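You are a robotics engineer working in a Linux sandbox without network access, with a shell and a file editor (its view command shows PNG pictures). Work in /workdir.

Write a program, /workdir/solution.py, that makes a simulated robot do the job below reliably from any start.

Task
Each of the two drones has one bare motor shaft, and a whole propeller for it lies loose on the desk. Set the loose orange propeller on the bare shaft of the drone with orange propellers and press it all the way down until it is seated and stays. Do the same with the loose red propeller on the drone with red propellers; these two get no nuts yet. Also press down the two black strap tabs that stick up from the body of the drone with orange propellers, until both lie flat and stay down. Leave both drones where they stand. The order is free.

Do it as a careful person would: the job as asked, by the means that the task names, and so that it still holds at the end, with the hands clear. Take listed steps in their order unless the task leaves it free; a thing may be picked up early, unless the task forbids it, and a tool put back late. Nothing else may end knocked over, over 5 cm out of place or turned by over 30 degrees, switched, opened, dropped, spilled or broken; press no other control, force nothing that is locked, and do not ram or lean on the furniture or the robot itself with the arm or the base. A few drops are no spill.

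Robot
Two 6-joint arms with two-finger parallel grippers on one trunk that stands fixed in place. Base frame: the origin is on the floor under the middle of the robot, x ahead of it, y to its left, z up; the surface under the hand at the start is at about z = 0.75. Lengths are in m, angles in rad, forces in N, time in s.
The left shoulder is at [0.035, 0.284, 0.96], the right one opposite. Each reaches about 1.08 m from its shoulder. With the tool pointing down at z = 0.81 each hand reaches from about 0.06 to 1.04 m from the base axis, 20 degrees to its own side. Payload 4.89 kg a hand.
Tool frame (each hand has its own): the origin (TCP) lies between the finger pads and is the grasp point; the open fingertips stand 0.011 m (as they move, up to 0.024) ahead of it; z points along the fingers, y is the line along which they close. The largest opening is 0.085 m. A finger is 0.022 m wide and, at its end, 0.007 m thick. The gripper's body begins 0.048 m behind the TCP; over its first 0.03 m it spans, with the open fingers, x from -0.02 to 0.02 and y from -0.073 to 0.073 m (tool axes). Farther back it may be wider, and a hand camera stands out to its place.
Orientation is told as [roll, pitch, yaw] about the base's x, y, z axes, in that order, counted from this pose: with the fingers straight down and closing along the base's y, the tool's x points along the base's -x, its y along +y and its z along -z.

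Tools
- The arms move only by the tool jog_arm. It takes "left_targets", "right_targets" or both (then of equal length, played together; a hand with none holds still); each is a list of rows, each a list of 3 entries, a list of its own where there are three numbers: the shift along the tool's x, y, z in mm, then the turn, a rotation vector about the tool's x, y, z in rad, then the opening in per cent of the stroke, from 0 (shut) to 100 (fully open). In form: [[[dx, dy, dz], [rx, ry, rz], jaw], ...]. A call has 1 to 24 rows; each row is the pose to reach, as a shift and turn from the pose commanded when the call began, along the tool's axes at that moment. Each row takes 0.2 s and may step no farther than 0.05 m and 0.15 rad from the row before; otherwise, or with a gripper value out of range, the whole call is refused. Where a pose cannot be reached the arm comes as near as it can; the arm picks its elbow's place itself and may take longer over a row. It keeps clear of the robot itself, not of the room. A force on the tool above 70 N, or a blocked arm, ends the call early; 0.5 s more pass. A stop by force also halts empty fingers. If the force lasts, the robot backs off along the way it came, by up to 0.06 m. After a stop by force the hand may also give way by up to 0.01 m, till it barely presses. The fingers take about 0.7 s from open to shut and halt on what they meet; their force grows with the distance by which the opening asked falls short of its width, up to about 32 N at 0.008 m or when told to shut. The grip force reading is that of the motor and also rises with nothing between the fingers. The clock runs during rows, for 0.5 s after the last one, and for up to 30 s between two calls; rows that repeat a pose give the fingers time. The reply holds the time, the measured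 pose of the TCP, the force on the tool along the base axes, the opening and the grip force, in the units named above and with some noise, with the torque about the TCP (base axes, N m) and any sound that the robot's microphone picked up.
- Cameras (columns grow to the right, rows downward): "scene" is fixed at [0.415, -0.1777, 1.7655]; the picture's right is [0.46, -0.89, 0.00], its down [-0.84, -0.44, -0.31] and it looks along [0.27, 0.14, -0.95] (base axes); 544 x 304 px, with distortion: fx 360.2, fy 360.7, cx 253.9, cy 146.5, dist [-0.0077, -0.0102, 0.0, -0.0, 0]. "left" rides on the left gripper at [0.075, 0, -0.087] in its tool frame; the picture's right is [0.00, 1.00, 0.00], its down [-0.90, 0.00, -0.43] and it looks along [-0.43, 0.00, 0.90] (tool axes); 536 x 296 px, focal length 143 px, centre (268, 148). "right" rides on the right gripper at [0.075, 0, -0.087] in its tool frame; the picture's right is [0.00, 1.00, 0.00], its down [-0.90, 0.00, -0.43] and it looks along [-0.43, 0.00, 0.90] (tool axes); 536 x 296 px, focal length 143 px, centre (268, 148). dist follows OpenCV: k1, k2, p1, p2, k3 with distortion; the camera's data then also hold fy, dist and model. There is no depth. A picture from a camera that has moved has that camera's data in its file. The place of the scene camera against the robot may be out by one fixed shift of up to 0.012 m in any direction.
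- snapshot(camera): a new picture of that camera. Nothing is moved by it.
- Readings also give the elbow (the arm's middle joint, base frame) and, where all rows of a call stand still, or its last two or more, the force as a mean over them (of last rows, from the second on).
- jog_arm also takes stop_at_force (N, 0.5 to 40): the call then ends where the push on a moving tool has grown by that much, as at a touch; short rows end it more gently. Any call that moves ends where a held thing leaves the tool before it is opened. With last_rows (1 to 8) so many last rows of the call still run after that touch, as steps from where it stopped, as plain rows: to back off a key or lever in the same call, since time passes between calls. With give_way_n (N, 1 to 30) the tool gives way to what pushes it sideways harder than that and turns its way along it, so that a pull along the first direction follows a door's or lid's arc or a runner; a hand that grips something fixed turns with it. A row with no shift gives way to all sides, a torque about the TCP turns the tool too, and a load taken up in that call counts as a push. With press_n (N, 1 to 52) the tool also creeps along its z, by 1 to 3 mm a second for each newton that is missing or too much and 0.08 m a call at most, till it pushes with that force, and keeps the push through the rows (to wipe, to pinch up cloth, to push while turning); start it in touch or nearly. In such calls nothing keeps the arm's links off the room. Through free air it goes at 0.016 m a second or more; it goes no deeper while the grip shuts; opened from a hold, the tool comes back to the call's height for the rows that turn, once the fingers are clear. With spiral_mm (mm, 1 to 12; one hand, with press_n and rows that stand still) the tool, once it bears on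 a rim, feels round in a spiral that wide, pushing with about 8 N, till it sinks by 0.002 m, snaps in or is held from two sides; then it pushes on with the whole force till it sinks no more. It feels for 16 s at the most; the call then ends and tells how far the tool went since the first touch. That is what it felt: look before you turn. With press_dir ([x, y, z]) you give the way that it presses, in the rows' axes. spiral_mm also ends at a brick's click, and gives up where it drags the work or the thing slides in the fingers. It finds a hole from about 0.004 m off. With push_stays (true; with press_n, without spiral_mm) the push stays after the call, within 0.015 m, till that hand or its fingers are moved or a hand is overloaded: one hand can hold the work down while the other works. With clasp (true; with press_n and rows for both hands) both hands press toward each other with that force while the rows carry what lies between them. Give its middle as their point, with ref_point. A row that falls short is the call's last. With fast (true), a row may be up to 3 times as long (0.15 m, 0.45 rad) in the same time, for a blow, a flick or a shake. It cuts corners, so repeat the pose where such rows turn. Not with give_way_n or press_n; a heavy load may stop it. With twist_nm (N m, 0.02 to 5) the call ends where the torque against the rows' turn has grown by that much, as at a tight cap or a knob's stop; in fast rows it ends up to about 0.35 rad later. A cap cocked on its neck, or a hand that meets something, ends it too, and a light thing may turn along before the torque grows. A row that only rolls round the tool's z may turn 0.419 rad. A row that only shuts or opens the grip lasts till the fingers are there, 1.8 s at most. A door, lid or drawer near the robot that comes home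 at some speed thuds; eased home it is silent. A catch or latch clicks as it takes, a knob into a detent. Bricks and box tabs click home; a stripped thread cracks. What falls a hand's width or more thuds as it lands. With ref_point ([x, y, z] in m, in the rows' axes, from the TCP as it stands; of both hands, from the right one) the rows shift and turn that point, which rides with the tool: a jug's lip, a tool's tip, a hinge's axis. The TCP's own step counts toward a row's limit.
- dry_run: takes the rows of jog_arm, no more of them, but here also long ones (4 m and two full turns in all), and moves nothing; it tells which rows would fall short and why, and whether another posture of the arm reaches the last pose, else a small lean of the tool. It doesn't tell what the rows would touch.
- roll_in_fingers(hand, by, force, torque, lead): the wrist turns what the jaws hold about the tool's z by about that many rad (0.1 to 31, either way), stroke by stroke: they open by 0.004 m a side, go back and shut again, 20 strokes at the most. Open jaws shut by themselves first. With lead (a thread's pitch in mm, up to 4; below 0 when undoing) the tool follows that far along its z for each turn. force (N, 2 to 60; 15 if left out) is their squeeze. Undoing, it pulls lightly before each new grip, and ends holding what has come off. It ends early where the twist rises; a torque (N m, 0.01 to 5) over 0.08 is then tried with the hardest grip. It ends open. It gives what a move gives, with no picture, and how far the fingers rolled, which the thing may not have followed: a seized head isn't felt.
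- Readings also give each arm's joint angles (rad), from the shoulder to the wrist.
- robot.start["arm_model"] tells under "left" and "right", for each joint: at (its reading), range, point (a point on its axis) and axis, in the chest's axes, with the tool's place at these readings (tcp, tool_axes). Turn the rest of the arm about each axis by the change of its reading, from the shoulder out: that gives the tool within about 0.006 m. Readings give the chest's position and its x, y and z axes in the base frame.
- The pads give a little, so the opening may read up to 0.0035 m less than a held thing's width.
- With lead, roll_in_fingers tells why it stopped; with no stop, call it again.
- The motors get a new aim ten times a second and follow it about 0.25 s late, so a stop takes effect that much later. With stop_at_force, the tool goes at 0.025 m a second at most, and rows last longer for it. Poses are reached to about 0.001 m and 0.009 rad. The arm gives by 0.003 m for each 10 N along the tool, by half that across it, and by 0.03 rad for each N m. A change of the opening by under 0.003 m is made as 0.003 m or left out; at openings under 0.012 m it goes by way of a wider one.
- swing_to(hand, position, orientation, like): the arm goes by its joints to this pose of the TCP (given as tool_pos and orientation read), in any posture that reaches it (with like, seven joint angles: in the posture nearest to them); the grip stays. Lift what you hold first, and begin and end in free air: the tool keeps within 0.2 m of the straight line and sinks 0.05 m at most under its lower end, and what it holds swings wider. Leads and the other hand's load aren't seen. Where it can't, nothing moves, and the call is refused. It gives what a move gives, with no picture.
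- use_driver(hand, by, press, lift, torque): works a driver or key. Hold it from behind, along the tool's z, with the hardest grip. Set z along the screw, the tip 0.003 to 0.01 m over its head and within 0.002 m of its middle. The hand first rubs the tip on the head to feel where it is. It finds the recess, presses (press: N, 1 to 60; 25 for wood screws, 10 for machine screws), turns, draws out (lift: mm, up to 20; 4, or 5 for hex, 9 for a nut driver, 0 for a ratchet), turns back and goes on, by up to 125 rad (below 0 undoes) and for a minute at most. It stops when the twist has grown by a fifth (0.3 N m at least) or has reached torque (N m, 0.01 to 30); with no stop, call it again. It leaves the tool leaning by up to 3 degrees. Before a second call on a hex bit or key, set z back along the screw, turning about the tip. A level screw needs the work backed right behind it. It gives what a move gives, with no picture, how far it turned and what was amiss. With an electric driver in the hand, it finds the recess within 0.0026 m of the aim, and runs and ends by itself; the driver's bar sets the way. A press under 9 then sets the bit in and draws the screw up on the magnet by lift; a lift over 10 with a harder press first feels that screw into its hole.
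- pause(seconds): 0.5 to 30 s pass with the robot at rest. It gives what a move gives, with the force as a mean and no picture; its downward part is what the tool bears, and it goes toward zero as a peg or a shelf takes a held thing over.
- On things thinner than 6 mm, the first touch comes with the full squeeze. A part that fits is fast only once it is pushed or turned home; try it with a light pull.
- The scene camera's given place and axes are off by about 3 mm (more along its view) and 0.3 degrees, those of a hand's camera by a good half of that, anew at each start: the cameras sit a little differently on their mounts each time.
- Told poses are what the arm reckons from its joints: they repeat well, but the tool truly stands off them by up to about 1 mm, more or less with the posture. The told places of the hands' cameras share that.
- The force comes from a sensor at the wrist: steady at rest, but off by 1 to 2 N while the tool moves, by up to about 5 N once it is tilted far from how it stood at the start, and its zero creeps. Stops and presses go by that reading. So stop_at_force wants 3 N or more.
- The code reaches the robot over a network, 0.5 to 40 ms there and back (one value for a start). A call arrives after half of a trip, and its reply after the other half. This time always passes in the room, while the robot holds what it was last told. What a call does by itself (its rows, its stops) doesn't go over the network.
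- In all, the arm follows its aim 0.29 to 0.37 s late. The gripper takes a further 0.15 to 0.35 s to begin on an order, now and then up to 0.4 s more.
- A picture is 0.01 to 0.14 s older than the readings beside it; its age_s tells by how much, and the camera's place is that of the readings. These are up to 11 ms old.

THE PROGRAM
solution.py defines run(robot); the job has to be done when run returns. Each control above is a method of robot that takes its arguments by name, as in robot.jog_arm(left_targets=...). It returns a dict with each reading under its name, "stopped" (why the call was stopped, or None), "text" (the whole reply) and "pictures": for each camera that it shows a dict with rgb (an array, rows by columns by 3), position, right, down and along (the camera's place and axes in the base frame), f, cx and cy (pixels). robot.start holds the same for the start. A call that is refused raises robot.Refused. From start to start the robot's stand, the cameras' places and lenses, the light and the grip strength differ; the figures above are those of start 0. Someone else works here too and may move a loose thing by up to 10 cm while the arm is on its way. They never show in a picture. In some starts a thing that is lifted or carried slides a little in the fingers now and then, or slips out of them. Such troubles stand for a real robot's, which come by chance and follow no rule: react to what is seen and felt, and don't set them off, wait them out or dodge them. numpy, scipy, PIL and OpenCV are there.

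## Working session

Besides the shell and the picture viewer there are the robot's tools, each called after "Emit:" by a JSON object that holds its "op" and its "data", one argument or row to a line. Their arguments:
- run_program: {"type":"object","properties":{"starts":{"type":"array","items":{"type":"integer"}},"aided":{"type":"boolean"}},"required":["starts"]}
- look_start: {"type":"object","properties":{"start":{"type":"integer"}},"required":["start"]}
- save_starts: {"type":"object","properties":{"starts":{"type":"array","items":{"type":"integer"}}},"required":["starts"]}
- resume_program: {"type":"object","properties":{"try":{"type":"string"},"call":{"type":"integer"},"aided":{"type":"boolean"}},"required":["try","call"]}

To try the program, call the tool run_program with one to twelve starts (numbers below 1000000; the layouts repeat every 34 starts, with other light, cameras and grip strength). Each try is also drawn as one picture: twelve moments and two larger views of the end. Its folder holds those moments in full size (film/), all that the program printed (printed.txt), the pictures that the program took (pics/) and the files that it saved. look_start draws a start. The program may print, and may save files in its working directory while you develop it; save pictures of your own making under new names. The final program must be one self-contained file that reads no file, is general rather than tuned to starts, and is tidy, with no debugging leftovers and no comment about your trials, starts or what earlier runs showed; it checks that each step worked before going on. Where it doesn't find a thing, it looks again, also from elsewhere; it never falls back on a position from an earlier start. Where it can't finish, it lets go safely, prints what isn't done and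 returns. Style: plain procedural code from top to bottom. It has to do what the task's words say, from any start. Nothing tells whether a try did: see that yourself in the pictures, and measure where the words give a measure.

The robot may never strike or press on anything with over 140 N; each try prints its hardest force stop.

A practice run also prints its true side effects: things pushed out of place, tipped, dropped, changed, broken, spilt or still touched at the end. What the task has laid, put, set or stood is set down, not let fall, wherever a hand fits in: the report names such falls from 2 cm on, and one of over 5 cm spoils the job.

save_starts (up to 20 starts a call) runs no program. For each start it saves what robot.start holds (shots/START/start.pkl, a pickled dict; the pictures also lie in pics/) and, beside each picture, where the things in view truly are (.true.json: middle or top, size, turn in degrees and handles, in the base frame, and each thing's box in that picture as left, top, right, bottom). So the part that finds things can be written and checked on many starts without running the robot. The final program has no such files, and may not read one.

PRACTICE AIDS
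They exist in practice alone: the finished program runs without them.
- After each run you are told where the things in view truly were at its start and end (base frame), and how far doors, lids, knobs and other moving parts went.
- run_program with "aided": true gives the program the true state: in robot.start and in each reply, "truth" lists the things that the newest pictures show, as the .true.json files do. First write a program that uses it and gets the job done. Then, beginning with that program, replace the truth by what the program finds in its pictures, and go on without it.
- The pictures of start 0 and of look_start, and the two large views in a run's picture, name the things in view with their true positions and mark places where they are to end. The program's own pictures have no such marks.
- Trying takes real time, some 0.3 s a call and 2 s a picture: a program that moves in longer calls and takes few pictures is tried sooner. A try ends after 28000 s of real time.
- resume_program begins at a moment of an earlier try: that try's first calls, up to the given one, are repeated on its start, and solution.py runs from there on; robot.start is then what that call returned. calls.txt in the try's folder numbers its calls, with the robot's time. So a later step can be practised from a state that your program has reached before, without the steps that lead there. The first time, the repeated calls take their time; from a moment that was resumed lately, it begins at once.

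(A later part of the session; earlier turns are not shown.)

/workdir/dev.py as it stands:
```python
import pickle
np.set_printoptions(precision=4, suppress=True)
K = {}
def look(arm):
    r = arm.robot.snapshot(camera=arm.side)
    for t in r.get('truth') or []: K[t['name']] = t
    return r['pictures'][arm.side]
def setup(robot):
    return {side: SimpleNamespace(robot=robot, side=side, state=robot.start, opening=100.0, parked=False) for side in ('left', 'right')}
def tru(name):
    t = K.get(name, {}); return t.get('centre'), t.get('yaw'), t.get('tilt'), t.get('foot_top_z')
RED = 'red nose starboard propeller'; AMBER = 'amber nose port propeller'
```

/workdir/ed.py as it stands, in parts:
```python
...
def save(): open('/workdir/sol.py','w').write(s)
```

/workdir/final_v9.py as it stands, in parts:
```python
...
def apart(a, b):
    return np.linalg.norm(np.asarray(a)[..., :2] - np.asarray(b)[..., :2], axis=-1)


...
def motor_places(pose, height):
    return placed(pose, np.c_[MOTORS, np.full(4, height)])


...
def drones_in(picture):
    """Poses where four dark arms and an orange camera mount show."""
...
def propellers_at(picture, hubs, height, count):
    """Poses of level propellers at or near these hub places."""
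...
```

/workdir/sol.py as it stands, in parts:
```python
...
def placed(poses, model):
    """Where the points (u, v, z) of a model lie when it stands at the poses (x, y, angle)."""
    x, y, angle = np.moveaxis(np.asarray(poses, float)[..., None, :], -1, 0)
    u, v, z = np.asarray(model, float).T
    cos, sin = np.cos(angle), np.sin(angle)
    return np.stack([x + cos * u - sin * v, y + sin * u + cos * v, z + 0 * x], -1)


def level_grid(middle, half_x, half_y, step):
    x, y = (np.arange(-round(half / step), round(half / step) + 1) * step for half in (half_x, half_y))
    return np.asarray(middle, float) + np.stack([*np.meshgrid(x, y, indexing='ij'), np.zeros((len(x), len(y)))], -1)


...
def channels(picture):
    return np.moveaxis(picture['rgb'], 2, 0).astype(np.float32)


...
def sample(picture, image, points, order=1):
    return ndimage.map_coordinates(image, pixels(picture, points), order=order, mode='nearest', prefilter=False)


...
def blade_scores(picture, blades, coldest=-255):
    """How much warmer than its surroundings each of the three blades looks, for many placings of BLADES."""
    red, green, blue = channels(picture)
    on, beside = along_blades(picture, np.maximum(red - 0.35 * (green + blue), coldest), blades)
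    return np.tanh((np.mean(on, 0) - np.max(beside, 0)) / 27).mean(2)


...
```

View /workdir/sheet_multi.png

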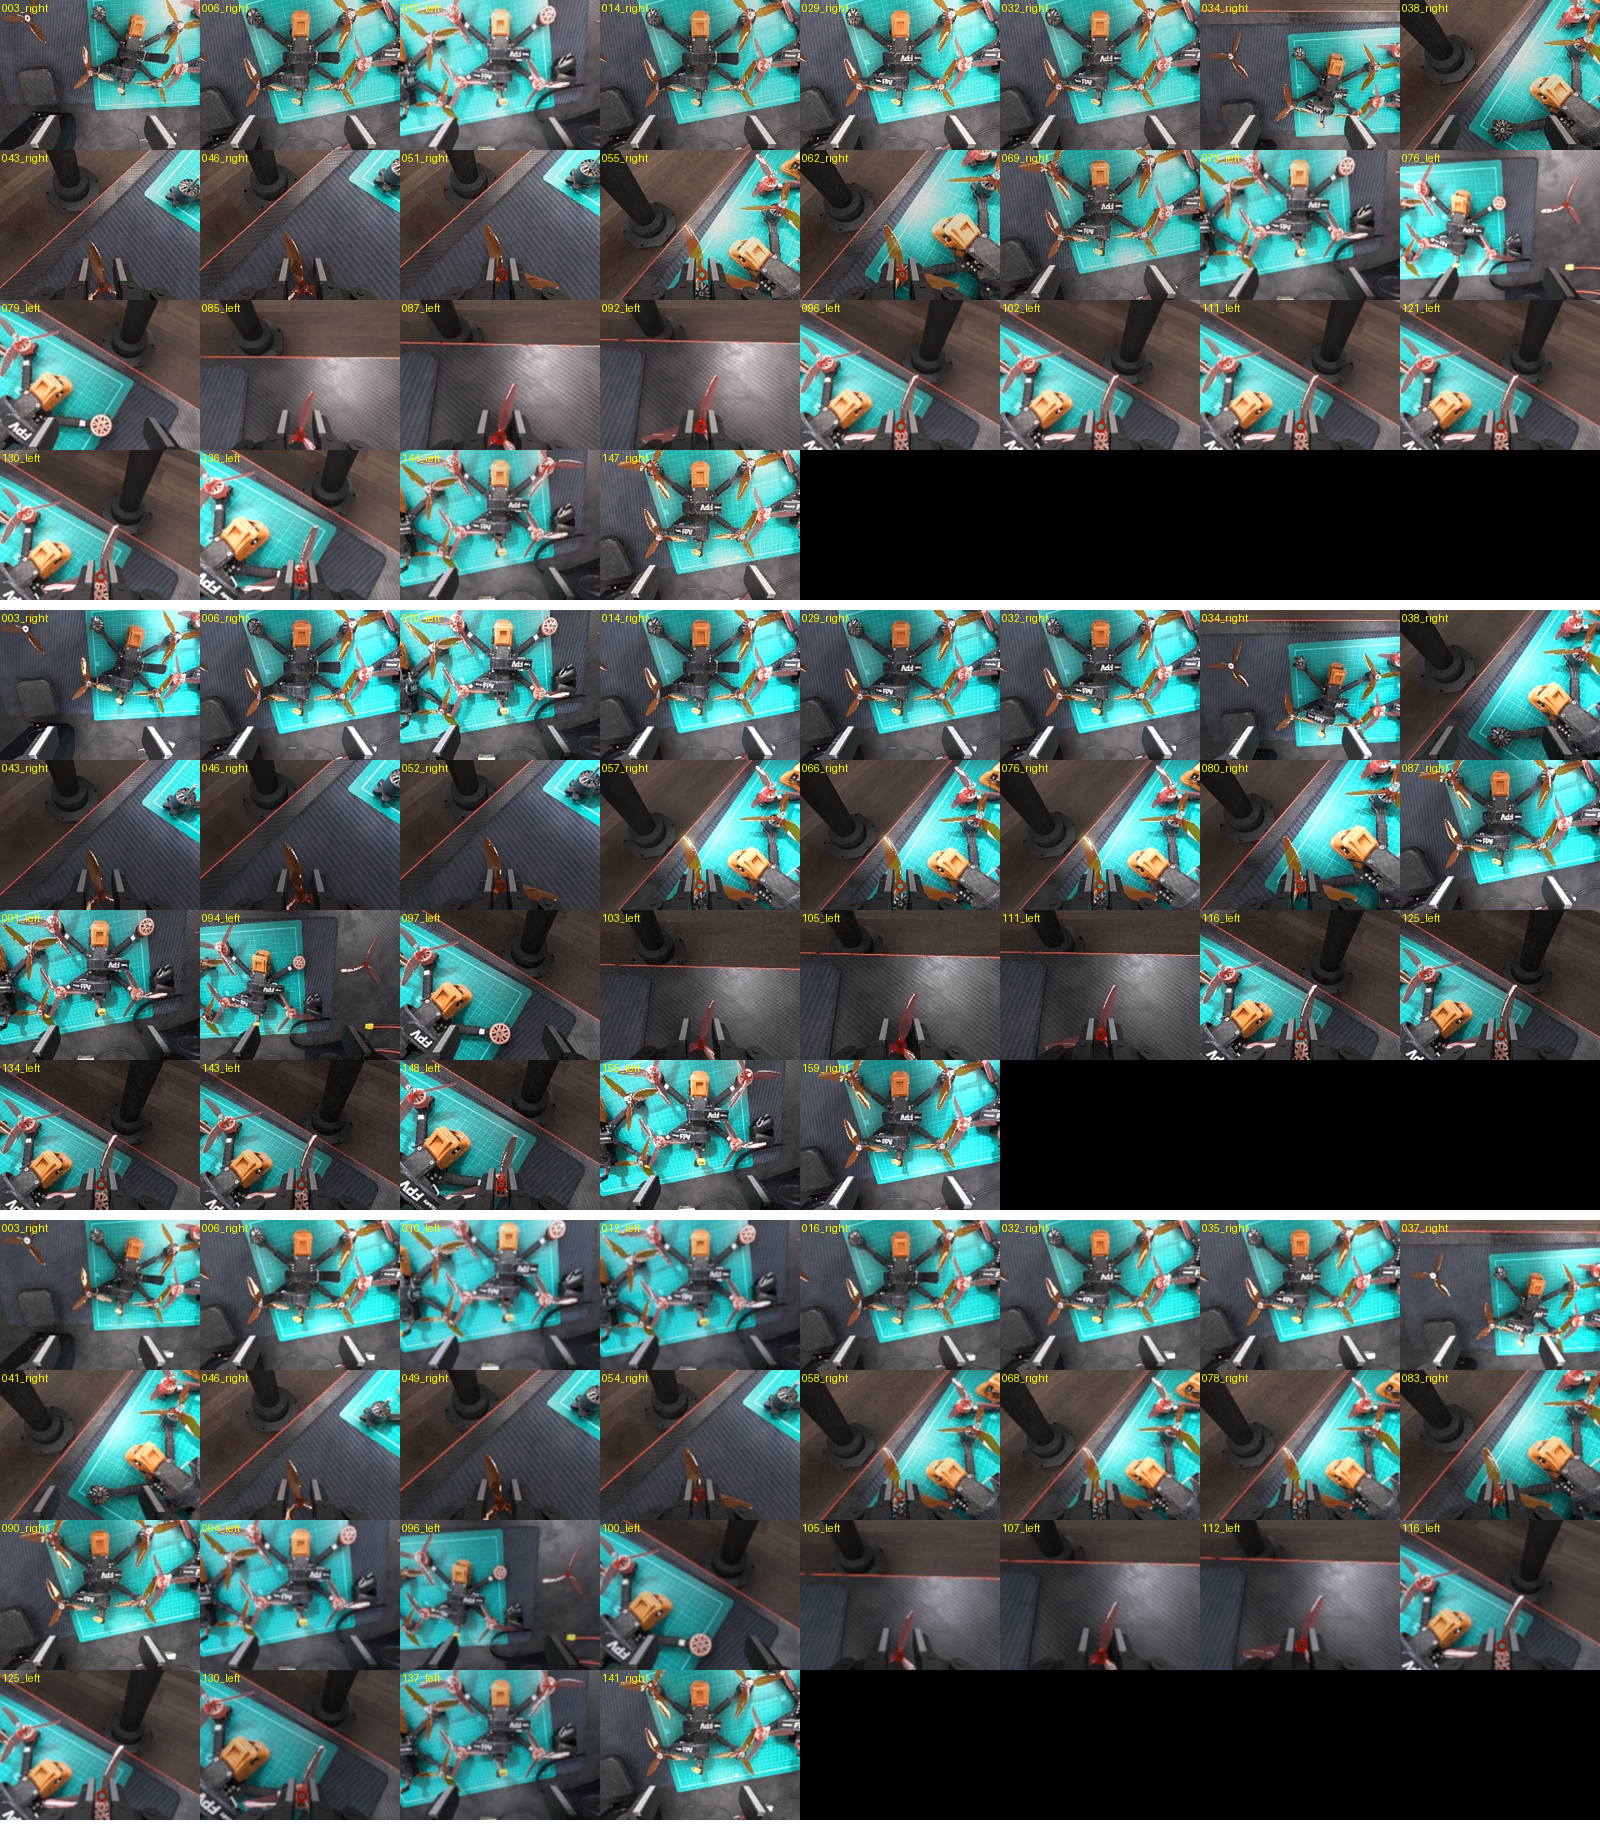

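```bash
cd /workdir && sed -n 330,640p sol.py
```

```text
def reading(arm, name):
    return np.array(arm.state[f'{arm.side}_{name}'])


def tool_pose(arm):
    return reading(arm, 'tool_pos'), tool_axes(reading(arm, 'orientation'))


def jog(arm, shifts, turns=None, **options):
    """Plays rows given in the tool's axes and tells why they stopped early, if they did."""
    turns = np.zeros((len(shifts), 3)) if turns is None else turns
    rows = [[(1000 * np.asarray(shift, float)).tolist(), np.asarray(turn).tolist(), arm.opening]
            for shift, turn in zip(shifts, turns)]
    arm.state = arm.robot.jog_arm(**{f'{arm.side}_targets': rows}, **options)
    arm.parked = False
    if arm.state['stopped'] and not options: log('  STOP', arm.state['stopped'], reading(arm, 'tool_pos'), reading(arm, 'grip_width')) #DEV
    return arm.state['stopped']


def move_to(arm, position, yaw, pitch=0.0, roll=0.0, step=0.04, **options):
    """Moves the tool on a straight line to a pose in the base frame and tells why it did not get there, if so."""
    for _ in range(4):
        here, axes = tool_pose(arm)
        start = np.r_[here, reading(arm, 'orientation')]
        change = np.r_[position, roll, pitch, yaw] - start
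        count = int(np.ceil(max(np.linalg.norm(change[:3]) / step, np.linalg.norm(change[3:]) / 0.115, 1)))
        poses = [start + change * min(row / count, 1) for row in range(1, min(count + 1, 24) + 1)]
        turns = [Rotation.from_matrix(axes.T @ tool_axes(pose[3:])).as_rotvec() for pose in poses]
        if jog(arm, [axes.T @ (pose[:3] - here) for pose in poses], turns, **options):
            return arm.state['stopped']
        if count < 24:
            break
    return 'fell short' if np.linalg.norm(reading(arm, 'tool_pos') - position) > 0.006 else None


def shift(arm, change, step=0.02, **options):
    """Shifts the tool by a vector of the base frame, in rows no longer than step."""
    count = max(1, int(np.ceil(np.linalg.norm(change) / step)))
    rows = np.minimum(np.arange(1, count + 2) / count, 1)[:, None] * change
    return jog(arm, rows @ tool_pose(arm)[1], **options)


def set_fingers(arm, opening):
    arm.opening = float(opening)
    jog(arm, np.zeros((5, 3)))


def rise_to(arm, height):
    missing = height - reading(arm, 'tool_pos')[2]
    return shift(arm, missing * UP, 0.015) if missing > 0.002 else None


def cross_to(arm, position, yaw, pitch):
    """Moves through free air; a turn that would leave the arm's reach on the way is made nearer to the trunk."""
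    stopped = move_to(arm, position, yaw, pitch)
    if stopped == 'fell short' and np.linalg.norm(reading(arm, 'orientation') - [0.0, pitch, yaw]) > 0.1:
        nearer = reading(arm, 'tool_pos') - [0.1, 0.0, 0.0]
        log('  detour', nearer, position, yaw) #DEV
        stopped = move_to(arm, nearer, yaw, pitch) or move_to(arm, position, yaw, pitch)
    return stopped


def travel_to(arm, position, yaw, pitch=0.0, **options):
    """Goes to a pose by a way that stays high until the tool is over it; the options hold for the way down."""
    rise_to(arm, TRAVEL_HEIGHT)
    stopped = cross_to(arm, at_height(position, max(position[2], TRAVEL_HEIGHT)), yaw, pitch)
    return move_to(arm, position, yaw, pitch, **options) if position[2] < TRAVEL_HEIGHT else stopped


def overreach(position, yaw, pitch):
    """The level vector by which a pose of the tool lies beyond the reach of the arm on its side."""
    foot = ARM_FOOT * [1, np.copysign(1, position[1]), 1]
    wrist = at_height(position + tool_axes([0, pitch, yaw]) @ WRIST - foot, 0.0)
    return wrist * max(0.0, 1 - WRIST_REACH / np.linalg.norm(wrist))


def strain(place, yaw):
    """How awkward it is for the leaning hand to work at a place: its turn, and far more any lack of reach."""
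    return abs(yaw) + 300 * np.linalg.norm(overreach(*leaning_at(at_height(place, DESK), yaw)))


def corner_of(arm):
    position, axes = tool_pose(arm)
    return position + axes @ CORNER


def leaning_at(corner, yaw, lean=LEAN):
    """The tool's position, yaw and pitch that put the leaning fingers' corner at a place."""
    return corner - tool_axes([0, lean, yaw]) @ CORNER, yaw, lean


def park(arm):
    if not arm.parked:
        rise_to(arm, TRAVEL_HEIGHT)
        arm.opening = 100.0
        move_to(arm, [0.58, 0.45 if arm.side == 'left' else -0.45, DESK + 0.28], 0.0)
        arm.parked = True


def arm_for(arms, place):
    """The arm on this place's side, with the other one out of its way."""
    side, other = ('left', 'right') if place[1] > 0 else ('right', 'left')
    park(arms[other])
    return arms[side]


def look(arm):
    return arm.robot.snapshot(camera=arm.side)['pictures'][arm.side]


def look_down(arm, place, camera_height, yaw=0.0, pitch=0.09):
    """A picture taken with the hand's camera straight above a place, or as near to that as the arm reaches."""
    position = at_height(place, camera_height) - tool_axes([0, pitch, yaw]) @ CAMERA
    arm.opening = 100.0
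    travel_to(arm, position - overreach(position, yaw, pitch), yaw, pitch)
    return look(arm)


# ---------------------------------------------------------------- finding

def examine_drone(arm, pose):
    """What a view from above tells about the drone near this pose, or None if there is none."""
    for _ in range(3):
        picture = look_down(arm, pose, DESK + 0.30, wrapped(pose[2], np.pi))
        near = [found for found, score in drones_in(picture) if score > 0.3 and apart(found, pose) < 0.13]
        if not near:
            return None
        aim, pose = pose, near[0]
        if apart(pose, aim) < 0.015:
            break
    seen = [propellers_at(picture, motor[None], MOUNTED_HEIGHT, 1)[0] for motor in motor_places(pose, MOUNTED_HEIGHT)]
    scores = np.array([score for _, score in seen])
    log('  drone', np.round(pose, 4), np.round(scores, 2)) #DEV
    if np.sum(scores > 0.45) < 2:
        return None
    mounted = [propeller for propeller, score in seen if score > 0.45]
    colour = blade_colour(picture, placed(mounted, BLADES + MOUNTED_HEIGHT * UP))
    return SimpleNamespace(pose=pose, colour=colour, mounted=scores, raised=raised_tabs(picture, pose))


def find_drone(arms, colour, drones):
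    """Looks for the drone with propellers of this colour, first where it was last seen, and notes it in drones."""
    if colour in drones:
        last = drones.pop(colour)
        drone = examine_drone(arm_for(arms, last.pose), last.pose)
        if drone:
            drones[drone.colour] = drone
    for place in LOOKOUTS:
        if colour in drones:
            break
        for pose, score in drones_in(look_down(arm_for(arms, place), place, DESK + 0.35)):
            if score > 0.3 and colour not in drones and all(apart(pose, known.pose) > 0.1 for known in drones.values()):
                drone = examine_drone(arm_for(arms, pose), pose)
                if drone:
                    drones[drone.colour] = drone
    return drones.get(colour)


def site_of(drones, colour, bare):
    """A drone's bare motor and what stands round it."""
    pose = drones[colour].pose
    motor = motor_places(pose, SHAFT_TIP)[bare]
    motors = np.concatenate([motor_places(drone.pose, MOUNTED_HEIGHT) for drone in drones.values()])
    other_motors = motors[apart(motors, motor) > 0.01]
    circles = np.concatenate([*(placed(drone.pose, FRAME) for drone in drones.values()),
                              other_motors * [1, 1, 0] + BLADE_LENGTH * UP])
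    outward = pose[2] + np.sign(MOTORS[bare, 1]) * np.pi / 2
    yaw = min(wrapped(outward + np.radians([-45, 0, 45])), key=lambda angle: strain(motor, angle))
    return SimpleNamespace(colour=colour, motor=motor, other_motors=other_motors, circles=circles,
                           outward=outward, yaw=yaw)


def clearance(places, site):
    """How far places are, on the level, from the drones and the sweep of their mounted propellers."""
    return np.min(apart(np.asarray(places)[..., None, :], site.circles) - site.circles[:, 2], -1)


def is_open(place, site):
    """Whether a propeller with its hub at this place is clear of the drones, however it is turned."""
    return clearance(place, site) > BLADE_LENGTH + 0.005


def examine_propeller(arm, place, site):
    """The pose in space of the loose propeller if it is near this place, however it lies, or None."""
    pictures = [look_down(arm, place[:2] + np.array(aside), DESK + 0.26)
                for aside in ([0.02, 0], [-0.06, -0.07], [-0.06, 0.07])]
    pose, score = tilted_propeller_in(pictures, place, site.other_motors)
    colours = [blade_colour(picture, tilted(pose[None], BLADES)) for picture in pictures]
    log('  tilted', np.round(pose[:3], 3), round(np.degrees(np.linalg.norm(pose[3:5]))), round(score, 2), colours.count(site.colour)) #DEV
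    # Steep poses fit the drones' own parts more easily, so they have to fit better.
    return pose if score > (0.42 if tilt_of(pose) < 0.7 else 0.53) and colours.count(site.colour) >= 2 else None


def find_propeller(arms, site, near):
    """The pose in space of the loose propeller, or None."""
    suspects = [site.motor + 0.02 * heading(site.outward)]
    for place in [near, *sorted(LOOKOUTS, key=lambda lookout: apart(lookout, near))]:
        poses = loose_propellers_in(look_down(arm_for(arms, place), place, DESK + 0.33), site.colour, site.other_motors)
        for x, y, angle in poses:
            if is_open((x, y), site):
                return np.array([x, y, LOOSE_HEIGHT, 0.0, 0.0, angle])
        for suspect in poses[:1] + suspects:
            pose = examine_propeller(arm_for(arms, suspect), suspect, site)
            if pose is not None:
                return pose
        suspects = []
    return None


# ---------------------------------------------------------------- the strap tabs

def press_tab(arm, pose, name):
    """Folds a tab over with the shut fingers, coming from outside, and presses it onto its strap."""
    u, v = TABS[name]
    yaw = wrapped(pose[2], np.pi)
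    outside, over, onto = placed(pose, [(u, np.sign(v) * 0.095, STRAP_TOP + 0.008), (u, v, STRAP_TOP + 0.008),
                                        (u, v, STRAP_TOP - 0.015)]) + FINGERTIP * UP
    arm.opening = 0.0
    if not travel_to(arm, outside, yaw, stop_at_force=5):
        move_to(arm, over, yaw, step=0.008, stop_at_force=12)
        move_to(arm, onto, yaw, step=0.003, stop_at_force=6)
    log('  pressed', name, reading(arm, 'tool_pos'), 'click' in arm.state['text']) #DEV
    rise_to(arm, TRAVEL_HEIGHT)


def press_tabs(arms, drones):
    """Presses the orange drone's tabs until a fresh look shows none of them raised."""
    for presses_left in (3, 2, 1, 0):
        drone = find_drone(arms, 'orange', drones)
        if not (drone and drone.raised and presses_left):
            return
        for name in drone.raised:
            press_tab(arm_for(arms, drone.pose), drone.pose, name)


# ---------------------------------------------------------------- the propellers

def holds_hub(arm):
    return HELD_WIDTH[0] < reading(arm, 'grip_width') < HELD_WIDTH[1]


def grasps(pose, site):
    """The ways to take a propeller's hub with one blade between the fingers: first those with room, then the nearest.

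    The steeper side of the fingers' corner faces the other two blades, so the hand leans more over the one blade
    than over the gap across from it.
    """
    outline = [(ahead, side * half_width, 0.0) for side in (-1, -0.5, 0.5, 1)
               for ahead, half_width in ((-0.012, 0.015), (0.005, 0.024), (0.018, 0.027), (0.03, 0.03), (0.06, 0))]
    mirror, middle = np.copysign(1, site.motor[1]), np.mean(YAW_RANGE)
    ways = []
    for sixth in range(6):
        wanted = middle + wrapped(mirror * (pose[5] + sixth * np.pi / 3 + TWIST[site.colour]) - middle)
        yaw = mirror * np.clip(wanted, *YAW_RANGE)
        room = clearance(placed([pose[0], pose[1], yaw], outline), site).min()
        trouble = strain(pose, yaw) + 300 * max(0.0, 0.02 - room) + 15 * abs(wanted - mirror * yaw)
        ways.append(SimpleNamespace(yaw=yaw, lean=LEAN if sixth % 2 else np.pi / 2 - LEAN, room=room, trouble=trouble))
    return sorted(ways, key=lambda way: way.trouble)


def hub_of(arm, grip):
    position, axes = tool_pose(arm)
    return position + axes @ grip


def held_hole(arm, picture, grip):
    """Where the hole of the held hub is now, or None if the hub has left its place in the fingers."""
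    return hole_in(picture, hub_of(arm, grip), 0.003) if holds_hub(arm) else None


def squeeze(arm, *openings):
    """Narrows the fingers through these openings until they grip something."""
    for opening in openings:
        set_fingers(arm, opening)
        if reading(arm, 'grip_force') >= 10:
            break


def let_go(arm):
    set_fingers(arm, max(arm.opening, 24))
    rise_to(arm, TRAVEL_HEIGHT)


def pinch_hub(arm, pose, yaw):
    """Shuts the leaning fingers' corner on a flat propeller's hub; gives the height of what it lies on, or None."""
    ahead = heading(yaw)
    arm.opening = 28.0
    if travel_to(arm, *leaning_at(pose[:3] - 0.013 * ahead + 0.024 * UP, yaw), stop_at_force=5):
        return None
    hub = hole_in(look(arm), pose[:3], 0.008)
    if hub is None:
        return None
    touched = move_to(arm, *leaning_at(at_height(hub - 0.013 * ahead, DESK - 0.008), yaw), step=0.003, stop_at_force=4)
    floor = corner_of(arm)[2]
    hub = hole_in(look(arm), at_height(hub, floor + HUB_HALF_HEIGHT), 0.004)
    log('  floor', floor) #DEV
    if not touched or floor > DESK + 0.009 or hub is None:
        return None
    arm.opening = 20.0
    move_to(arm, *leaning_at(at_height(hub + 0.001 * ahead, floor + 0.002), yaw), step=0.002)
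    squeeze(arm, 13, 9)
    return floor


def pick_up(arm, pose, yaw):
    """Lifts a propeller that lies flat by its hub; gives where its hole is in the tool's frame, or None."""
    floor = pinch_hub(arm, pose, yaw)
    if floor is not None and holds_hub(arm):
        position, axes = tool_pose(arm)
        expected = at_height(corner_of(arm) + 0.003 * heading(yaw), floor + HUB_HALF_HEIGHT)
        shift(arm, 0.012 * UP, 0.006)
```

```bash
cd /workdir && sed -n 640,915p sol.py; cat fin.sh mk.sh
```

```text
        shift(arm, 0.012 * UP, 0.006)
        hole = held_hole(arm, look(arm), axes.T @ (expected - position))
        if hole is not None:
            lifted, axes = tool_pose(arm)
            log('  held', np.round(1000 * (hole - corner_of(arm)) @ np.array([heading(yaw), UP]).T, 1), reading(arm, 'grip_width'), reading(arm, 'grip_force')) #DEV
            return axes.T @ (hole - lifted)
        move_to(arm, position, yaw, LEAN, step=0.005, stop_at_force=4)
    log('  no hold', floor, reading(arm, 'grip_width'), reading(arm, 'grip_force')) #DEV
    let_go(arm)
    return None


def carry(arm, position, yaw, pitch, drones):
    """Takes the held propeller to a pose, only as high up as the drones on the way ask for."""
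    way = np.linspace(reading(arm, 'tool_pos'), position, 20)
    crosses = any(apart(way, drone.pose).min() < 0.095 for drone in drones.values())
    height = leaning_at((STRAP_TOP + 0.03 if crosses else SHAFT_TIP + 0.013) * UP, yaw)[0][2]
    return (rise_to(arm, height) or cross_to(arm, at_height(position, height), yaw, pitch)
            or move_to(arm, position, yaw, pitch))


def put_down(arm, place, yaw, lean, drones):
    """Sets the propeller down with its hub at a place, if the fingers still hold it."""
    if reading(arm, 'grip_force') > 5:
        position = leaning_at(at_height(place, DESK - 0.002), yaw, lean)[0]
        if not carry(arm, position + 0.025 * UP, yaw, lean, drones):
            move_to(arm, position, yaw, lean, step=0.005, stop_at_force=3)
    let_go(arm)


def hub_depth(arm, grip):
    """How far the held hub's underside is below the tip of a shaft."""
    return SHAFT_TIP + HUB_HALF_HEIGHT - hub_of(arm, grip)[2]


def peering_at(shaft, yaw):
    """The tool's position, yaw and pitch from which the camera sees a shaft past the held hub."""
    return shaft + 0.15 * UP - tool_axes([0, PEER, yaw]) @ CAMERA, yaw, PEER


def hover_over(arm, tip, grip, yaw):
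    """Brings the held hub just above a shaft's tip and tells why it did not get there, if so."""
    aim = tip + (0.002 + HUB_HALF_HEIGHT) * UP
    stopped = move_to(arm, aim + 0.001 * UP - tool_axes([0, LEAN, yaw]) @ grip, yaw, LEAN)
    for _ in range(LANDINGS):
        log('    land', np.round(1000 * (aim - hub_of(arm, grip)), 2)) #DEV
        if stopped or apart(aim, hub_of(arm, grip)) < 0.0003:
            break
        # The arm ignores very small steps, so the correction rides on a hop.
        step = 0.6 * (aim - hub_of(arm, grip))
        stopped = jog(arm, np.array([step + 0.003 * UP, step]) @ tool_pose(arm)[1])
    return stopped


def thread_onto(arm, shaft, grip, yaw):
    """Lowers the held hub over the shaft that the hand peers at, and tells whether it went on."""
    for misses in range(PROBES):
        picture = look(arm)
        hole, tip = held_hole(arm, picture, grip), tip_in(picture, shaft)
        if hole is None or tip is None:
            return False
        position, axes = tool_pose(arm)
        grip = axes.T @ (hole - position)
        # Each miss moves the aim farther along a spiral round the tip, in case the camera sits a little off.
        if hover_over(arm, tip + 0.00015 * (np.sqrt(misses) * heading(2.4 * misses) - heading(yaw)), grip, yaw):
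            return False
        before = hub_of(arm, grip) #DEV
        shift(arm, (hub_depth(arm, grip) - 0.011) * UP, 0.0012, stop_at_force=3)
        log('  probe', arm.side, 'depth %.1f' % (1000 * hub_depth(arm, grip)), hub_depth(arm, grip) > 0.008, np.round(1000 * np.array([heading(yaw), heading(yaw + np.pi / 2)]) @ (before - tip), 2), 'snap' in arm.state['text']) #DEV
        # A hub that misses rocks the drone, so it has to go deeper than that.
        if hub_depth(arm, grip) > 0.008:
            return held_hole(arm, look(arm), grip) is not None
        if shift(arm, (hub_depth(arm, grip) + 0.007) * UP, 0.004) or move_to(arm, *peering_at(shaft, yaw)):
            return False
    return False


def press_home(arm):
    """Presses straight down, harder if need be, and tells whether something was heard to snap home."""
    for force in (20, 30):
        if 'snap' not in arm.state['text']:
            jog(arm, np.zeros((4, 3)), press_n=force, press_dir=(-UP @ tool_pose(arm)[1]).tolist())
            log('  press', force, 'corner %.1f' % (1000 * (corner_of(arm)[2] - SHAFT_TIP)), 'snap' in arm.state['text'], reading(arm, 'grip_width')) #DEV
    return 'snap' in arm.state['text']


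def press_with_fingertips(arm, hub, yaw):
    """Presses on a hub above a motor with a fingertip on either side; gives 'seated', 'threaded' or 'loose'."""
    hole = hole_in(look_down(arm, hub, SHAFT_TIP + 0.15, yaw, LEAN), hub, 0.005)
    arm.opening = 10.0
    found = 'loose'
    if hole is not None and not travel_to(arm, at_height(hole, SHAFT_TIP + 0.015 + FINGERTIP), yaw):
        touched = move_to(arm, at_height(hole, MOUNTED_HEIGHT - 0.01 + FINGERTIP), yaw, step=0.003, stop_at_force=4)
        log('  fingertips', np.round(hole - hub, 4), reading(arm, 'tool_pos')[2] - FINGERTIP, reading(arm, 'grip_width')) #DEV
        if touched and reading(arm, 'tool_pos')[2] - FINGERTIP < SHAFT_TIP:
            found = 'seated' if press_home(arm) else 'threaded'
    rise_to(arm, TRAVEL_HEIGHT)
    return found


def way_out(pose, place, site):
    """The level direction that takes a propeller clear of the drones soonest, and best toward a place."""
    ways = heading(np.radians(np.arange(0, 360, 10)))
    points = tilted(pose[None], np.r_[BLADES, np.zeros((3, 3))])  # The hub counts as three points.
    paths = points + np.linspace(0.005, 0.05, 10)[:, None, None, None] * ways[:, None]
    # A blade slides over a drone's arm, but not past its motor.
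    crowding = np.maximum(0.015 - clearance(paths, site), 0) + 3 * np.maximum(0.025 - apart(paths, site.motor), 0)
    return ways[np.argmin((crowding ** 2).sum((0, 2)) + 0.02 * apart(paths[-1].mean(1), place))]


def leaning_with(pose, grasp, corner):
    """Like leaning_at, but with a roll as well, for a hand that follows the propeller's tilt as far as it may."""
    most = grasp.lean if tilt_of(pose) > STEEP else 0.3
    tilt = Rotation.from_rotvec(np.r_[pose[3:5], 0.0] * most / max(tilt_of(pose), most))
    ahead = Rotation.from_euler('z', grasp.yaw)
    roll, pitch, turn = (ahead.inv() * tilt * ahead * Rotation.from_euler('y', grasp.lean)).as_euler('xyz')
    yaw = np.clip(grasp.yaw + turn, YAW_RANGE[0], -YAW_RANGE[0])
    return corner - tool_axes([roll, pitch, yaw]) @ CORNER, yaw, pitch, roll


def move_by_hub(arm, pose, grasp, place, site, drones):
    """Draws a propeller away from a drone, or lifts it off the drone's arm, and sets it down at a place."""
    steep = tilt_of(pose) > STEEP
    arm.opening = 28.0 if steep else 24.0
    if not travel_to(arm, *leaning_at(pose[:3] + 0.024 * UP, grasp.yaw, 0.0 if steep else LEAN), stop_at_force=4):
        hole = None if steep else hole_in(look(arm), pose[:3], 0.004)
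        log('  hub seen', None if hole is None else np.round(1000 * (hole - pose[:3]), 1)) #DEV
        corner = (pose[:3] if hole is None else hole) + 0.0015 * heading(grasp.yaw) * (-1 if grasp.lean == LEAN else 1)
        move_to(arm, *leaning_with(pose, grasp, corner + 0.02 * UP))
        move_to(arm, *leaning_with(pose, grasp, at_height(corner, DESK - 0.005)), step=0.003, stop_at_force=3)
        floor = corner_of(arm)[2] #DEV
        if corner_of(arm)[2] < max(pose[2], LOOSE_HEIGHT + 0.005) + 0.003:
            shift(arm, 0.0015 * UP)
            squeeze(arm, 13)
        log('  by hub', round(grasp.yaw, 2), round(grasp.lean, 2), round(grasp.room, 3), hole is not None, 'floor %.4f' % floor, reading(arm, 'grip_width'), reading(arm, 'grip_force'), reading(arm, 'force')) #DEV
        on_arm = pose[2] > ARM_TOP and not steep
        draw = 0.03 * UP if on_arm else 0.04 * way_out(pose, place, site) + 0.012 * UP
        if reading(arm, 'grip_force') > 5 and not shift(arm, draw, 0.005, stop_at_force=3):
            put_down(arm, place, grasp.yaw, grasp.lean, drones)
            return
    log('  by hub failed', round(grasp.yaw, 2), round(grasp.room, 3), corner_of(arm)[2], (arm.state['stopped'] or '')[:50]) #DEV
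    let_go(arm)


def blade_holds(pose, site):
    """The ways to put the upright fingers to both sides of a propeller's blade, the roomiest and lowest first."""
    outline = [(u, v, 0.0) for u in (-0.011, 0.0, 0.011) for v in (-0.021, 0.021)]
    holds = []
    for point in tilted(pose[None], BLADES).reshape(3, -1, 3)[:, -2]:
        angle = np.arctan2(point[1] - pose[1], point[0] - pose[0])
        room = clearance(placed([*point[:2], angle], outline), site).min()
        merit = min(room, 0.015) + 0.012 * np.cos(angle - site.outward) - 0.3 * point[2] - 0.02 * (room < 0)
        holds.append(SimpleNamespace(point=point, yaw=wrapped(angle, np.pi), room=room, merit=merit))
    return sorted(holds, key=lambda hold: -hold.merit)


def move_by_blade(arm, pose, hold, place, site):
    """Lifts a propeller that is caught on a drone by the edges of a blade and sets it down at a place."""
    arm.opening = 32.0
    log('  blade [', np.round(hold.point, 3), round(hold.room, 3)) #DEV
    if not travel_to(arm, hold.point + (0.025 + FINGERTIP) * UP, hold.yaw, stop_at_force=4):
        move_to(arm, hold.point + (FINGERTIP - 0.016) * UP, hold.yaw, step=0.003, stop_at_force=3)
        start = reading(arm, 'tool_pos')
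        if start[2] - FINGERTIP < max(hold.point[2], LOOSE_HEIGHT) + 0.005:
            # Shutting any farther on a blade whose edges are not caught would roll the propeller against the drone.
            set_fingers(arm, 12)
        log('  blade [', 'taken', start[2], reading(arm, 'tool_pos')[2], reading(arm, 'grip_width'), reading(arm, 'force'), reading(arm, 'grip_force')) #DEV
        if reading(arm, 'grip_force') > 5 and reading(arm, 'grip_width') > 0.0115:
            # A propeller that is not on top of the motor is first drawn out from under the others' blades.
            drawn = start + 0.012 * UP + 0.02 * (pose[2] < MOUNTED_HEIGHT - 0.003) * way_out(pose, place, site)
            above = start + (place[:3] - pose[:3]) * [1, 1, 0] + (SHAFT_TIP + 0.01 - DESK) * UP
            for position in (drawn, at_height(drawn, above[2]), above, at_height(above, DESK + FINGERTIP)):
                if move_to(arm, position, hold.yaw, step=0.005, stop_at_force=3):
                    break
        set_fingers(arm, 32)
    rise_to(arm, TRAVEL_HEIGHT)


def move_clear(arm, pose, place, site, drones, failures):
    """Moves a propeller from a drone to a free place: a low or steep one by its hub, any other by a blade.

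    Every third try at a propeller that stays where it is goes the other way about it.
    """
    ways, steep = grasps(pose, site), tilt_of(pose) > STEEP
    if steep:
        uphill = np.arctan2(pose[3], -pose[4])
        choices = [max(ways, key=lambda grasp: np.cos(grasp.yaw - uphill))]
    else:
        least_room = min(-0.004, max(grasp.room for grasp in ways) - 0.003)
        choices = [grasp for grasp in ways if grasp.room > least_room]
    low = pose[2] < DESK + (0.028 if tilt_of(pose) < 0.4 else 0.022)
    if (steep or low) == (failures % 3 < 2):
        move_by_hub(arm, pose, choices[failures % len(choices)], place, site, drones)
    else:
        holds = blade_holds(pose, site)
        holds = holds[:1] + [hold for hold in holds[1:] if hold.room > 0]
        move_by_blade(arm, pose, holds[failures % len(holds)], place, site)


def fit_propeller(arms, colour, drones):
    """Tells whether the loose propeller of this colour was heard to snap home and is then seen on its motor."""
    bare = pose = first_place = None
    failures, snapped = 0, False
    for _ in range(ATTEMPTS):
        drone = find_drone(arms, colour, drones)
        if not drone:
            return False
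        if snapped and drone.mounted[bare] > 0.35:
            return True
        if first_place is None:
            bare = np.argmin(drone.mounted)
        site = site_of(drones, colour, bare)
        last_seen, pose = pose, find_propeller(arms, site, site.motor if first_place is None else first_place)
        log('  propeller', colour, None if pose is None else np.round(pose, 3)) #DEV
        if pose is None:
            continue
        first_place = pose[:3] if first_place is None else first_place
        free_place = first_place if is_open(first_place, site) else site.motor + 0.16 * heading(site.outward)
        failures = failures + 1 if last_seen is not None and apart(pose, last_seen) < 0.015 else 0
        arm = arm_for(arms, (pose[:3] + site.motor) / 2)

        # A propeller that was left on its shaft only needs the press, and is never pulled at.
        if apart(pose, site.motor) < 0.005 and tilt_of(pose) < 0.4:
            found = press_with_fingertips(arm, at_height(site.motor, pose[2]), site.yaw)
            if found == 'threaded' and (snapped or failures >= 2):
                return snapped
            snapped = snapped or found == 'seated'
            if found != 'loose' or snapped or failures < 2:
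                continue
        snapped = False
        if not is_open(pose, site):
            move_clear(arm, pose, free_place, site, drones, failures)
            continue

        shaft = motor_in(look_down(arm, site.motor, SHAFT_TIP + 0.15, site.yaw, LEAN), site.motor)
        if shaft is None:
            continue
        yaws = [grasp.yaw for grasp in grasps(pose, site) if grasp.lean == LEAN]
        yaw = yaws[failures // 2 % len(yaws)]
        grip = pick_up(arm, pose, yaw)
        if grip is None:
            continue
        if DROPS: drop(arm, shaft + (0.007 + HUB_HALF_HEIGHT) * UP - tool_axes([0, LEAN, site.yaw]) @ grip, site.yaw, drones, free_place, grip, colour); continue #DEV
        if carry(arm, *peering_at(shaft, site.yaw), drones) or not thread_onto(arm, shaft, grip, site.yaw):
            put_down(arm, free_place, yaw, LEAN, drones)
            continue
        snapped = press_home(arm)
        let_go(arm)
    return False


# ---------------------------------------------------------------- the job

def run(robot):
    arms = {side: SimpleNamespace(robot=robot, side=side, state=robot.start, opening=100.0, parked=False)
            for side in ('left', 'right')}
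    drones, seated = {}, {'orange': False, 'red': False}
    try:
        find_drone(arms, 'red', drones)
        press_tabs(arms, drones)
        for colour in seated:
            seated[colour] = fit_propeller(arms, colour, drones)
        press_tabs(arms, drones)
    except robot.Refused as refusal:
        print('A move was refused:', refusal)
        for arm in arms.values():
            if arm.opening < 20:
                shift(arm, (DESK - corner_of(arm)[2]) * UP, 0.015, stop_at_force=3)
            let_go(arm)
    for arm in arms.values():
        park(arm)

    missing = [f'the {colour} propeller is not seated' for colour in seated if not seated[colour]]
    raised = drones['orange'].raised if 'orange' in drones else TABS
    missing += [f'the {name} tab is not seen lying flat' for name in raised]
    print('Not done: ' + ', '.join(missing) if missing else 'Both propellers are seated and both tabs lie flat.')
#!/bin/bash
grep -v '#DEV' /workdir/sol.py > /workdir/solution.py
python -c "import ast;ast.parse(open('/workdir/solution.py').read())"
#!/bin/bash
# solution = sol.py without run() + experiment
python - "$1" <<'P'
import sys
s=open('/workdir/sol.py').read(); s=s[:s.index('def run(robot)')]
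open('/workdir/solution.py','w').write(s+open('/workdir/dev.py').read()+open('/workdir/'+sys.argv[1]).read())
P
```

```bash
cd /workdir && ls runs/107_start90/pics | tr '\n' ' ' | fold -w 200; echo; sed -n 85,130p runs/107_start90/calls.txt | cut -c1-160; cat runs/107_start90/pics/116_left.json; ls *.py | tr '\n' ' '; grep -l "def load" *.py
```

```text
000_left.json 000_left.png 000_right.json 000_right.png 000_scene.json 000_scene.png 003_right.json 003_right.png 006_right.json 006_right.png 010_left.json 010_left.png 012_left.json 012_left.png 016
_right.json 016_right.png 032_right.json 032_right.png 034_right.json 034_right.png 037_right.json 037_right.png 040_right.json 040_right.png 046_right.json 046_right.png 048_right.json 048_right.png 
053_right.json 053_right.png 058_right.json 058_right.png 062_right.json 062_right.png 069_right.json 069_right.png 073_left.json 073_left.png 076_left.json 076_left.png 079_left.json 079_left.png 085
_left.json 085_left.png 087_left.json 087_left.png 092_left.json 092_left.png 096_left.json 096_left.png 106_left.json 106_left.png 109_left.json 109_left.png 116_left.json 116_left.png 119_left.json 
119_left.png 121_left.json 121_left.png 123_left.json 123_left.png 125_left.json 125_left.png 135_left.json 135_left.png 138_left.json 138_left.png 140_left.json 140_left.png 142_left.json 142_left.pn
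g 144_left.json 144_left.png 154_left.json 154_left.png 156_left.json 156_left.png 158_left.json 158_left.png 160_left.json 160_left.png 162_left.json 162_left.png 166_left.json 166_left.png 181_left.
json 181_left.png 183_left.json 183_left.png 186_left.json 186_left.png 191_left.json 191_left.png 193_left.json 193_left.png 197_left.json 197_left.png 201_left.json 201_left.png 208_left.json 208_le
ft.png 214_left.json 214_left.png 221_left.json 221_left.png 224_right.json 224_right.png 
85 134.0 s snapshot
86 135.3 s jog_arm
87 138.6 s jog_arm
88 138.6 s snapshot
89 140.0 s jog_arm
90 143.5 s jog_arm
91 145.7 s jog_arm
92 147.4 s jog_arm
93 150.0 s jog_arm
94 150.0 s snapshot
95 152.8 s jog_arm
96 152.9 s snapshot
97 155.1 s jog_arm
98 155.1 s snapshot
99 156.7 s jog_arm
100 156.7 s snapshot
101 158.3 s jog_arm
102 158.3 s snapshot
103 162.9 s jog_arm
104 167.0 s jog_arm
105 170.6 s jog_arm
106 172.6 s jog_arm
107 174.7 s jog_arm
108 177.3 s jog_arm
109 180.8 s jog_arm
110 180.8 s snapshot
111 183.5 s jog_arm
112 183.6 s snapshot
113 185.7 s jog_arm
114 185.7 s snapshot
115 187.2 s jog_arm
116 187.2 s snapshot
117 188.8 s jog_arm
118 188.8 s snapshot
119 191.8 s jog_arm
120 195.5 s jog_arm
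121 199.1 s jog_arm
122 201.3 s jog_arm
123 203.4 s jog_arm
124 205.8 s jog_arm
125 207.8 s jog_arm
126 207.9 s snapshot
127 210.7 s jog_arm
128 210.7 s snapshot
129 212.9 s jog_arm
130 212.9 s snapshot
{"position": [0.7717, 0.109, 1.0495], "right": [0.1697, 0.9855, -0.0009], "down": [0.9233, -0.1587, 0.3497], "along": [0.3445, -0.0601, -0.9368], "f": 142.9, "cx": 268.0, "cy": 148.0, "age_s": 0.02}base.py before_wrap.py cand.py chk48.py cm.py col_an.py col_an2.py col_collect.py crop.py cz.py dev.py drags.py e1.py e10.py e11.py e12.py e13.py e14.py e15.py e16.py e2.py e20.py e200.py e201.py e202.py e203.py e204.py e205.py e206.py e207.py e208.py e209.py e21.py e22.py e23.py e24.py e25.py e26.py e3.py e30.py e31.py e32.py e33.py e34.py e35.py e36.py e37.py e38.py e39.py e4.py e40.py e41.py e42.py e43.py e5.py e6.py e7.py e8.py e9.py ed.py evtri.py evtri2.py final_v6.py final_v7.py final_v8.py final_v9.py geo.py hubs.py idx.py ikr.py lean.py marg.py meth.py mont.py plan.py regress.py rp.py see.py sheet.py sol.py sol_drag.py sol_v1.py sol_v2.py sol_v3.py sol_v4.py sol_v5.py sol_v8.py sol_v8a.py sol_v8b.py sol_v8c.py sol_v8d.py sol_v8e.py sol_v8pre.py sol_v9.py solution.py states.py stress.py t1.py t10.py t11.py t12.py t13.py t14.py t15.py t16.py t17.py t18.py t19.py t2.py t3.py t4.py t5.py t6.py t7.py t8.py t9.py t_b.py t_g.py triples.py truth.py v1.py vis.py chk48.py
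evtri.py
evtri2.py
rp.py
t19.py
```

```bash
cd /workdir && cat rp.py | head -40; cat > d90.py <<'E'
import json, numpy as np, sys
from PIL import Image
import final_v9 as S
np.set_printoptions(precision=4, suppress=True)
def load(f):
    d=json.load(open(f+'.json')); p={k:(np.array(v) if isinstance(v,list) else v) for k,v in d.items()}
    p['rgb']=np.array(Image.open(f+'.png').convert('RGB')); return p
R='runs/107_start90/pics/'
for n in ['073_left','116_left','135_left','154_left','181_left','221_left']:
    p=load(R+n)
    ds=S.drones_in(p)
    for pose,sc in ds:
        if sc>0.3 and pose[1]>0:
            seen=[S.propellers_at(p,m[None],S.MOUNTED_HEIGHT,1)[0] for m in S.motor_places(pose,S.MOUNTED_HEIGHT)]
            print(n,pose,round(sc,2),np.round([s for _,s in seen],2), [np.round(1000*S.apart(q,m),1) for (q,_),m in zip(seen,S.motor_places(pose,S.MOUNTED_HEIGHT))])
E
python d90.py
```

```text
import json,glob,cv2,numpy as np
CAM=np.array([0.075,0,-0.087])
def load(f):
    d=json.load(open(f[:-4]+'.json')); d={k:(np.array(v) if isinstance(v,list) else v) for k,v in d.items()}
    d['rgb']=cv2.imread(f)[...,::-1].copy(); d['name']=f.split('/')[-1][:-4]
    if 'scene' not in f:
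        y=d['right']; z=0.9026*d['along']-0.4303*d['down']; z/=np.linalg.norm(z); x=np.cross(y,z); d['R']=np.c_[x,y,z]; d['tcp']=d['position']-d['R']@CAM
    return d
def pics(run,s,cam=''):
    return [load(f) for f in sorted(glob.glob(f'runs/{run:03d}_start{s}/pics/*{cam}.png'))]
def handcrop(p,k=7):
    im=p['rgb'][138:186,244:292]
    return cv2.resize(im[...,::-1],None,fx=k,fy=k,interpolation=cv2.INTER_CUBIC)
073_left [ 0.7719  0.1096 -0.167 ] 0.74 [0.85 0.15 0.71 0.95] [np.float64(4.5), np.float64(4.0), np.float64(5.9), np.float64(5.6)]
073_left [0.9359 0.5613 0.2693] 0.32 [ 0.16 -0.05  0.    0.11] [np.float64(5.6), np.float64(6.6), np.float64(8.0), np.float64(11.1)]
116_left [ 0.7717  0.1095 -0.1783] 0.72 [ 0.84 -0.08  0.84  0.96] [np.float64(3.9), np.float64(2.9), np.float64(7.6), np.float64(5.7)]
116_left [0.9358 0.5609 0.2693] 0.34 [ 0.17 -0.02 -0.02 -0.19] [np.float64(8.6), np.float64(3.0), np.float64(9.5), np.float64(3.8)]
135_left [ 0.7707  0.11   -0.1745] 0.7 [0.81 0.92 0.81 0.94] [np.float64(2.9), np.float64(5.2), np.float64(8.3), np.float64(5.9)]
135_left [0.936  0.5575 0.258 ] 0.33 [ 0.16 -0.02  0.01 -0.32] [np.float64(6.8), np.float64(1.9), np.float64(5.5), np.float64(0.4)]
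154_left [ 0.7706  0.1099 -0.1708] 0.73 [0.87 0.94 0.83 0.95] [np.float64(4.7), np.float64(5.2), np.float64(8.3), np.float64(4.7)]
154_left [ 0.892   0.1587 -0.4288] 0.31 [ 0.04  0.12 -0.05  0.08] [np.float64(3.5), np.float64(8.7), np.float64(1.3), np.float64(3.3)]
181_left [ 0.7702  0.1098 -0.1745] 0.74 [0.83 0.16 0.77 0.95] [np.float64(5.5), np.float64(3.6), np.float64(4.9), np.float64(4.6)]
181_left [0.936  0.5617 0.2805] 0.32 [ 0.17 -0.03 -0.11 -0.29] [np.float64(6.9), np.float64(3.4), np.float64(6.9), np.float64(7.9)]
221_left [ 0.7699  0.1089 -0.1933] 0.73 [0.9  0.94 0.62 0.96] [np.float64(3.2), np.float64(3.3), np.float64(6.6), np.float64(5.5)]
221_left [0.9357 0.5621 0.2768] 0.33 [ 0.17 -0.02 -0.02 -0.3 ] [np.float64(5.5), np.float64(1.3), np.float64(10.3), np.float64(4.5)]
```

```bash
cd /workdir && cat >> d90.py <<'E'
import cv2
tiles=[]
motor=S.motor_places(np.array([0.7717,0.1095,-0.1783]),S.MOUNTED_HEIGHT)[1]
for n in ['109_left','116_left','119_left','121_left','123_left','125_left','135_left','138_left','140_left','142_left','144_left','154_left']:
    p=load(R+n)
    g=S.level_grid(motor,0.08,0.08,0.0005)[::-1,::-1]
    im=np.stack([S.sample(p,c,g,3) for c in S.channels(p)],-1).clip(0,255).astype(np.uint8).copy()
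    cv2.putText(im,n,(4,16),0,0.6,(255,255,0),2)
    tiles.append(im)
Image.fromarray(np.vstack([np.hstack(tiles[i:i+4]) for i in (0,4,8)])).save('v.png')
p=load(R+'116_left')
def score(poses):
    b=S.blade_scores(p,S.placed(poses,S.BLADES+S.MOUNTED_HEIGHT*S.UP)); return b
for a in range(0,120,8):
    print(a,score(np.array([[motor[0],motor[1],np.radians(a)]])))
E
python d90.py | tail -15
```

```text
0 [[-0.5673 -0.4131 -0.3425]]
8 [[-0.0398 -0.3119 -0.113 ]]
16 [[-0.0644 -0.1933 -0.0474]]
24 [[-0.1089 -0.1024 -0.2686]]
32 [[-0.1349 -0.0372 -0.6157]]
40 [[-0.248  -0.1322 -0.6554]]
48 [[-0.3795 -0.3541 -0.2661]]
56 [[-0.5811 -0.6277 -0.0825]]
64 [[-0.8613 -0.8395  0.4248]]
72 [[-0.5557  0.5849  0.6016]]
80 [[ 0.9255  0.9499 -0.7569]]
88 [[ 0.6988  0.4999 -0.9664]]
96 [[-0.2755 -0.3458 -0.5859]]
104 [[-0.5061 -0.5644 -0.9338]]
112 [[-0.4968 -0.4586 -0.8621]]
```

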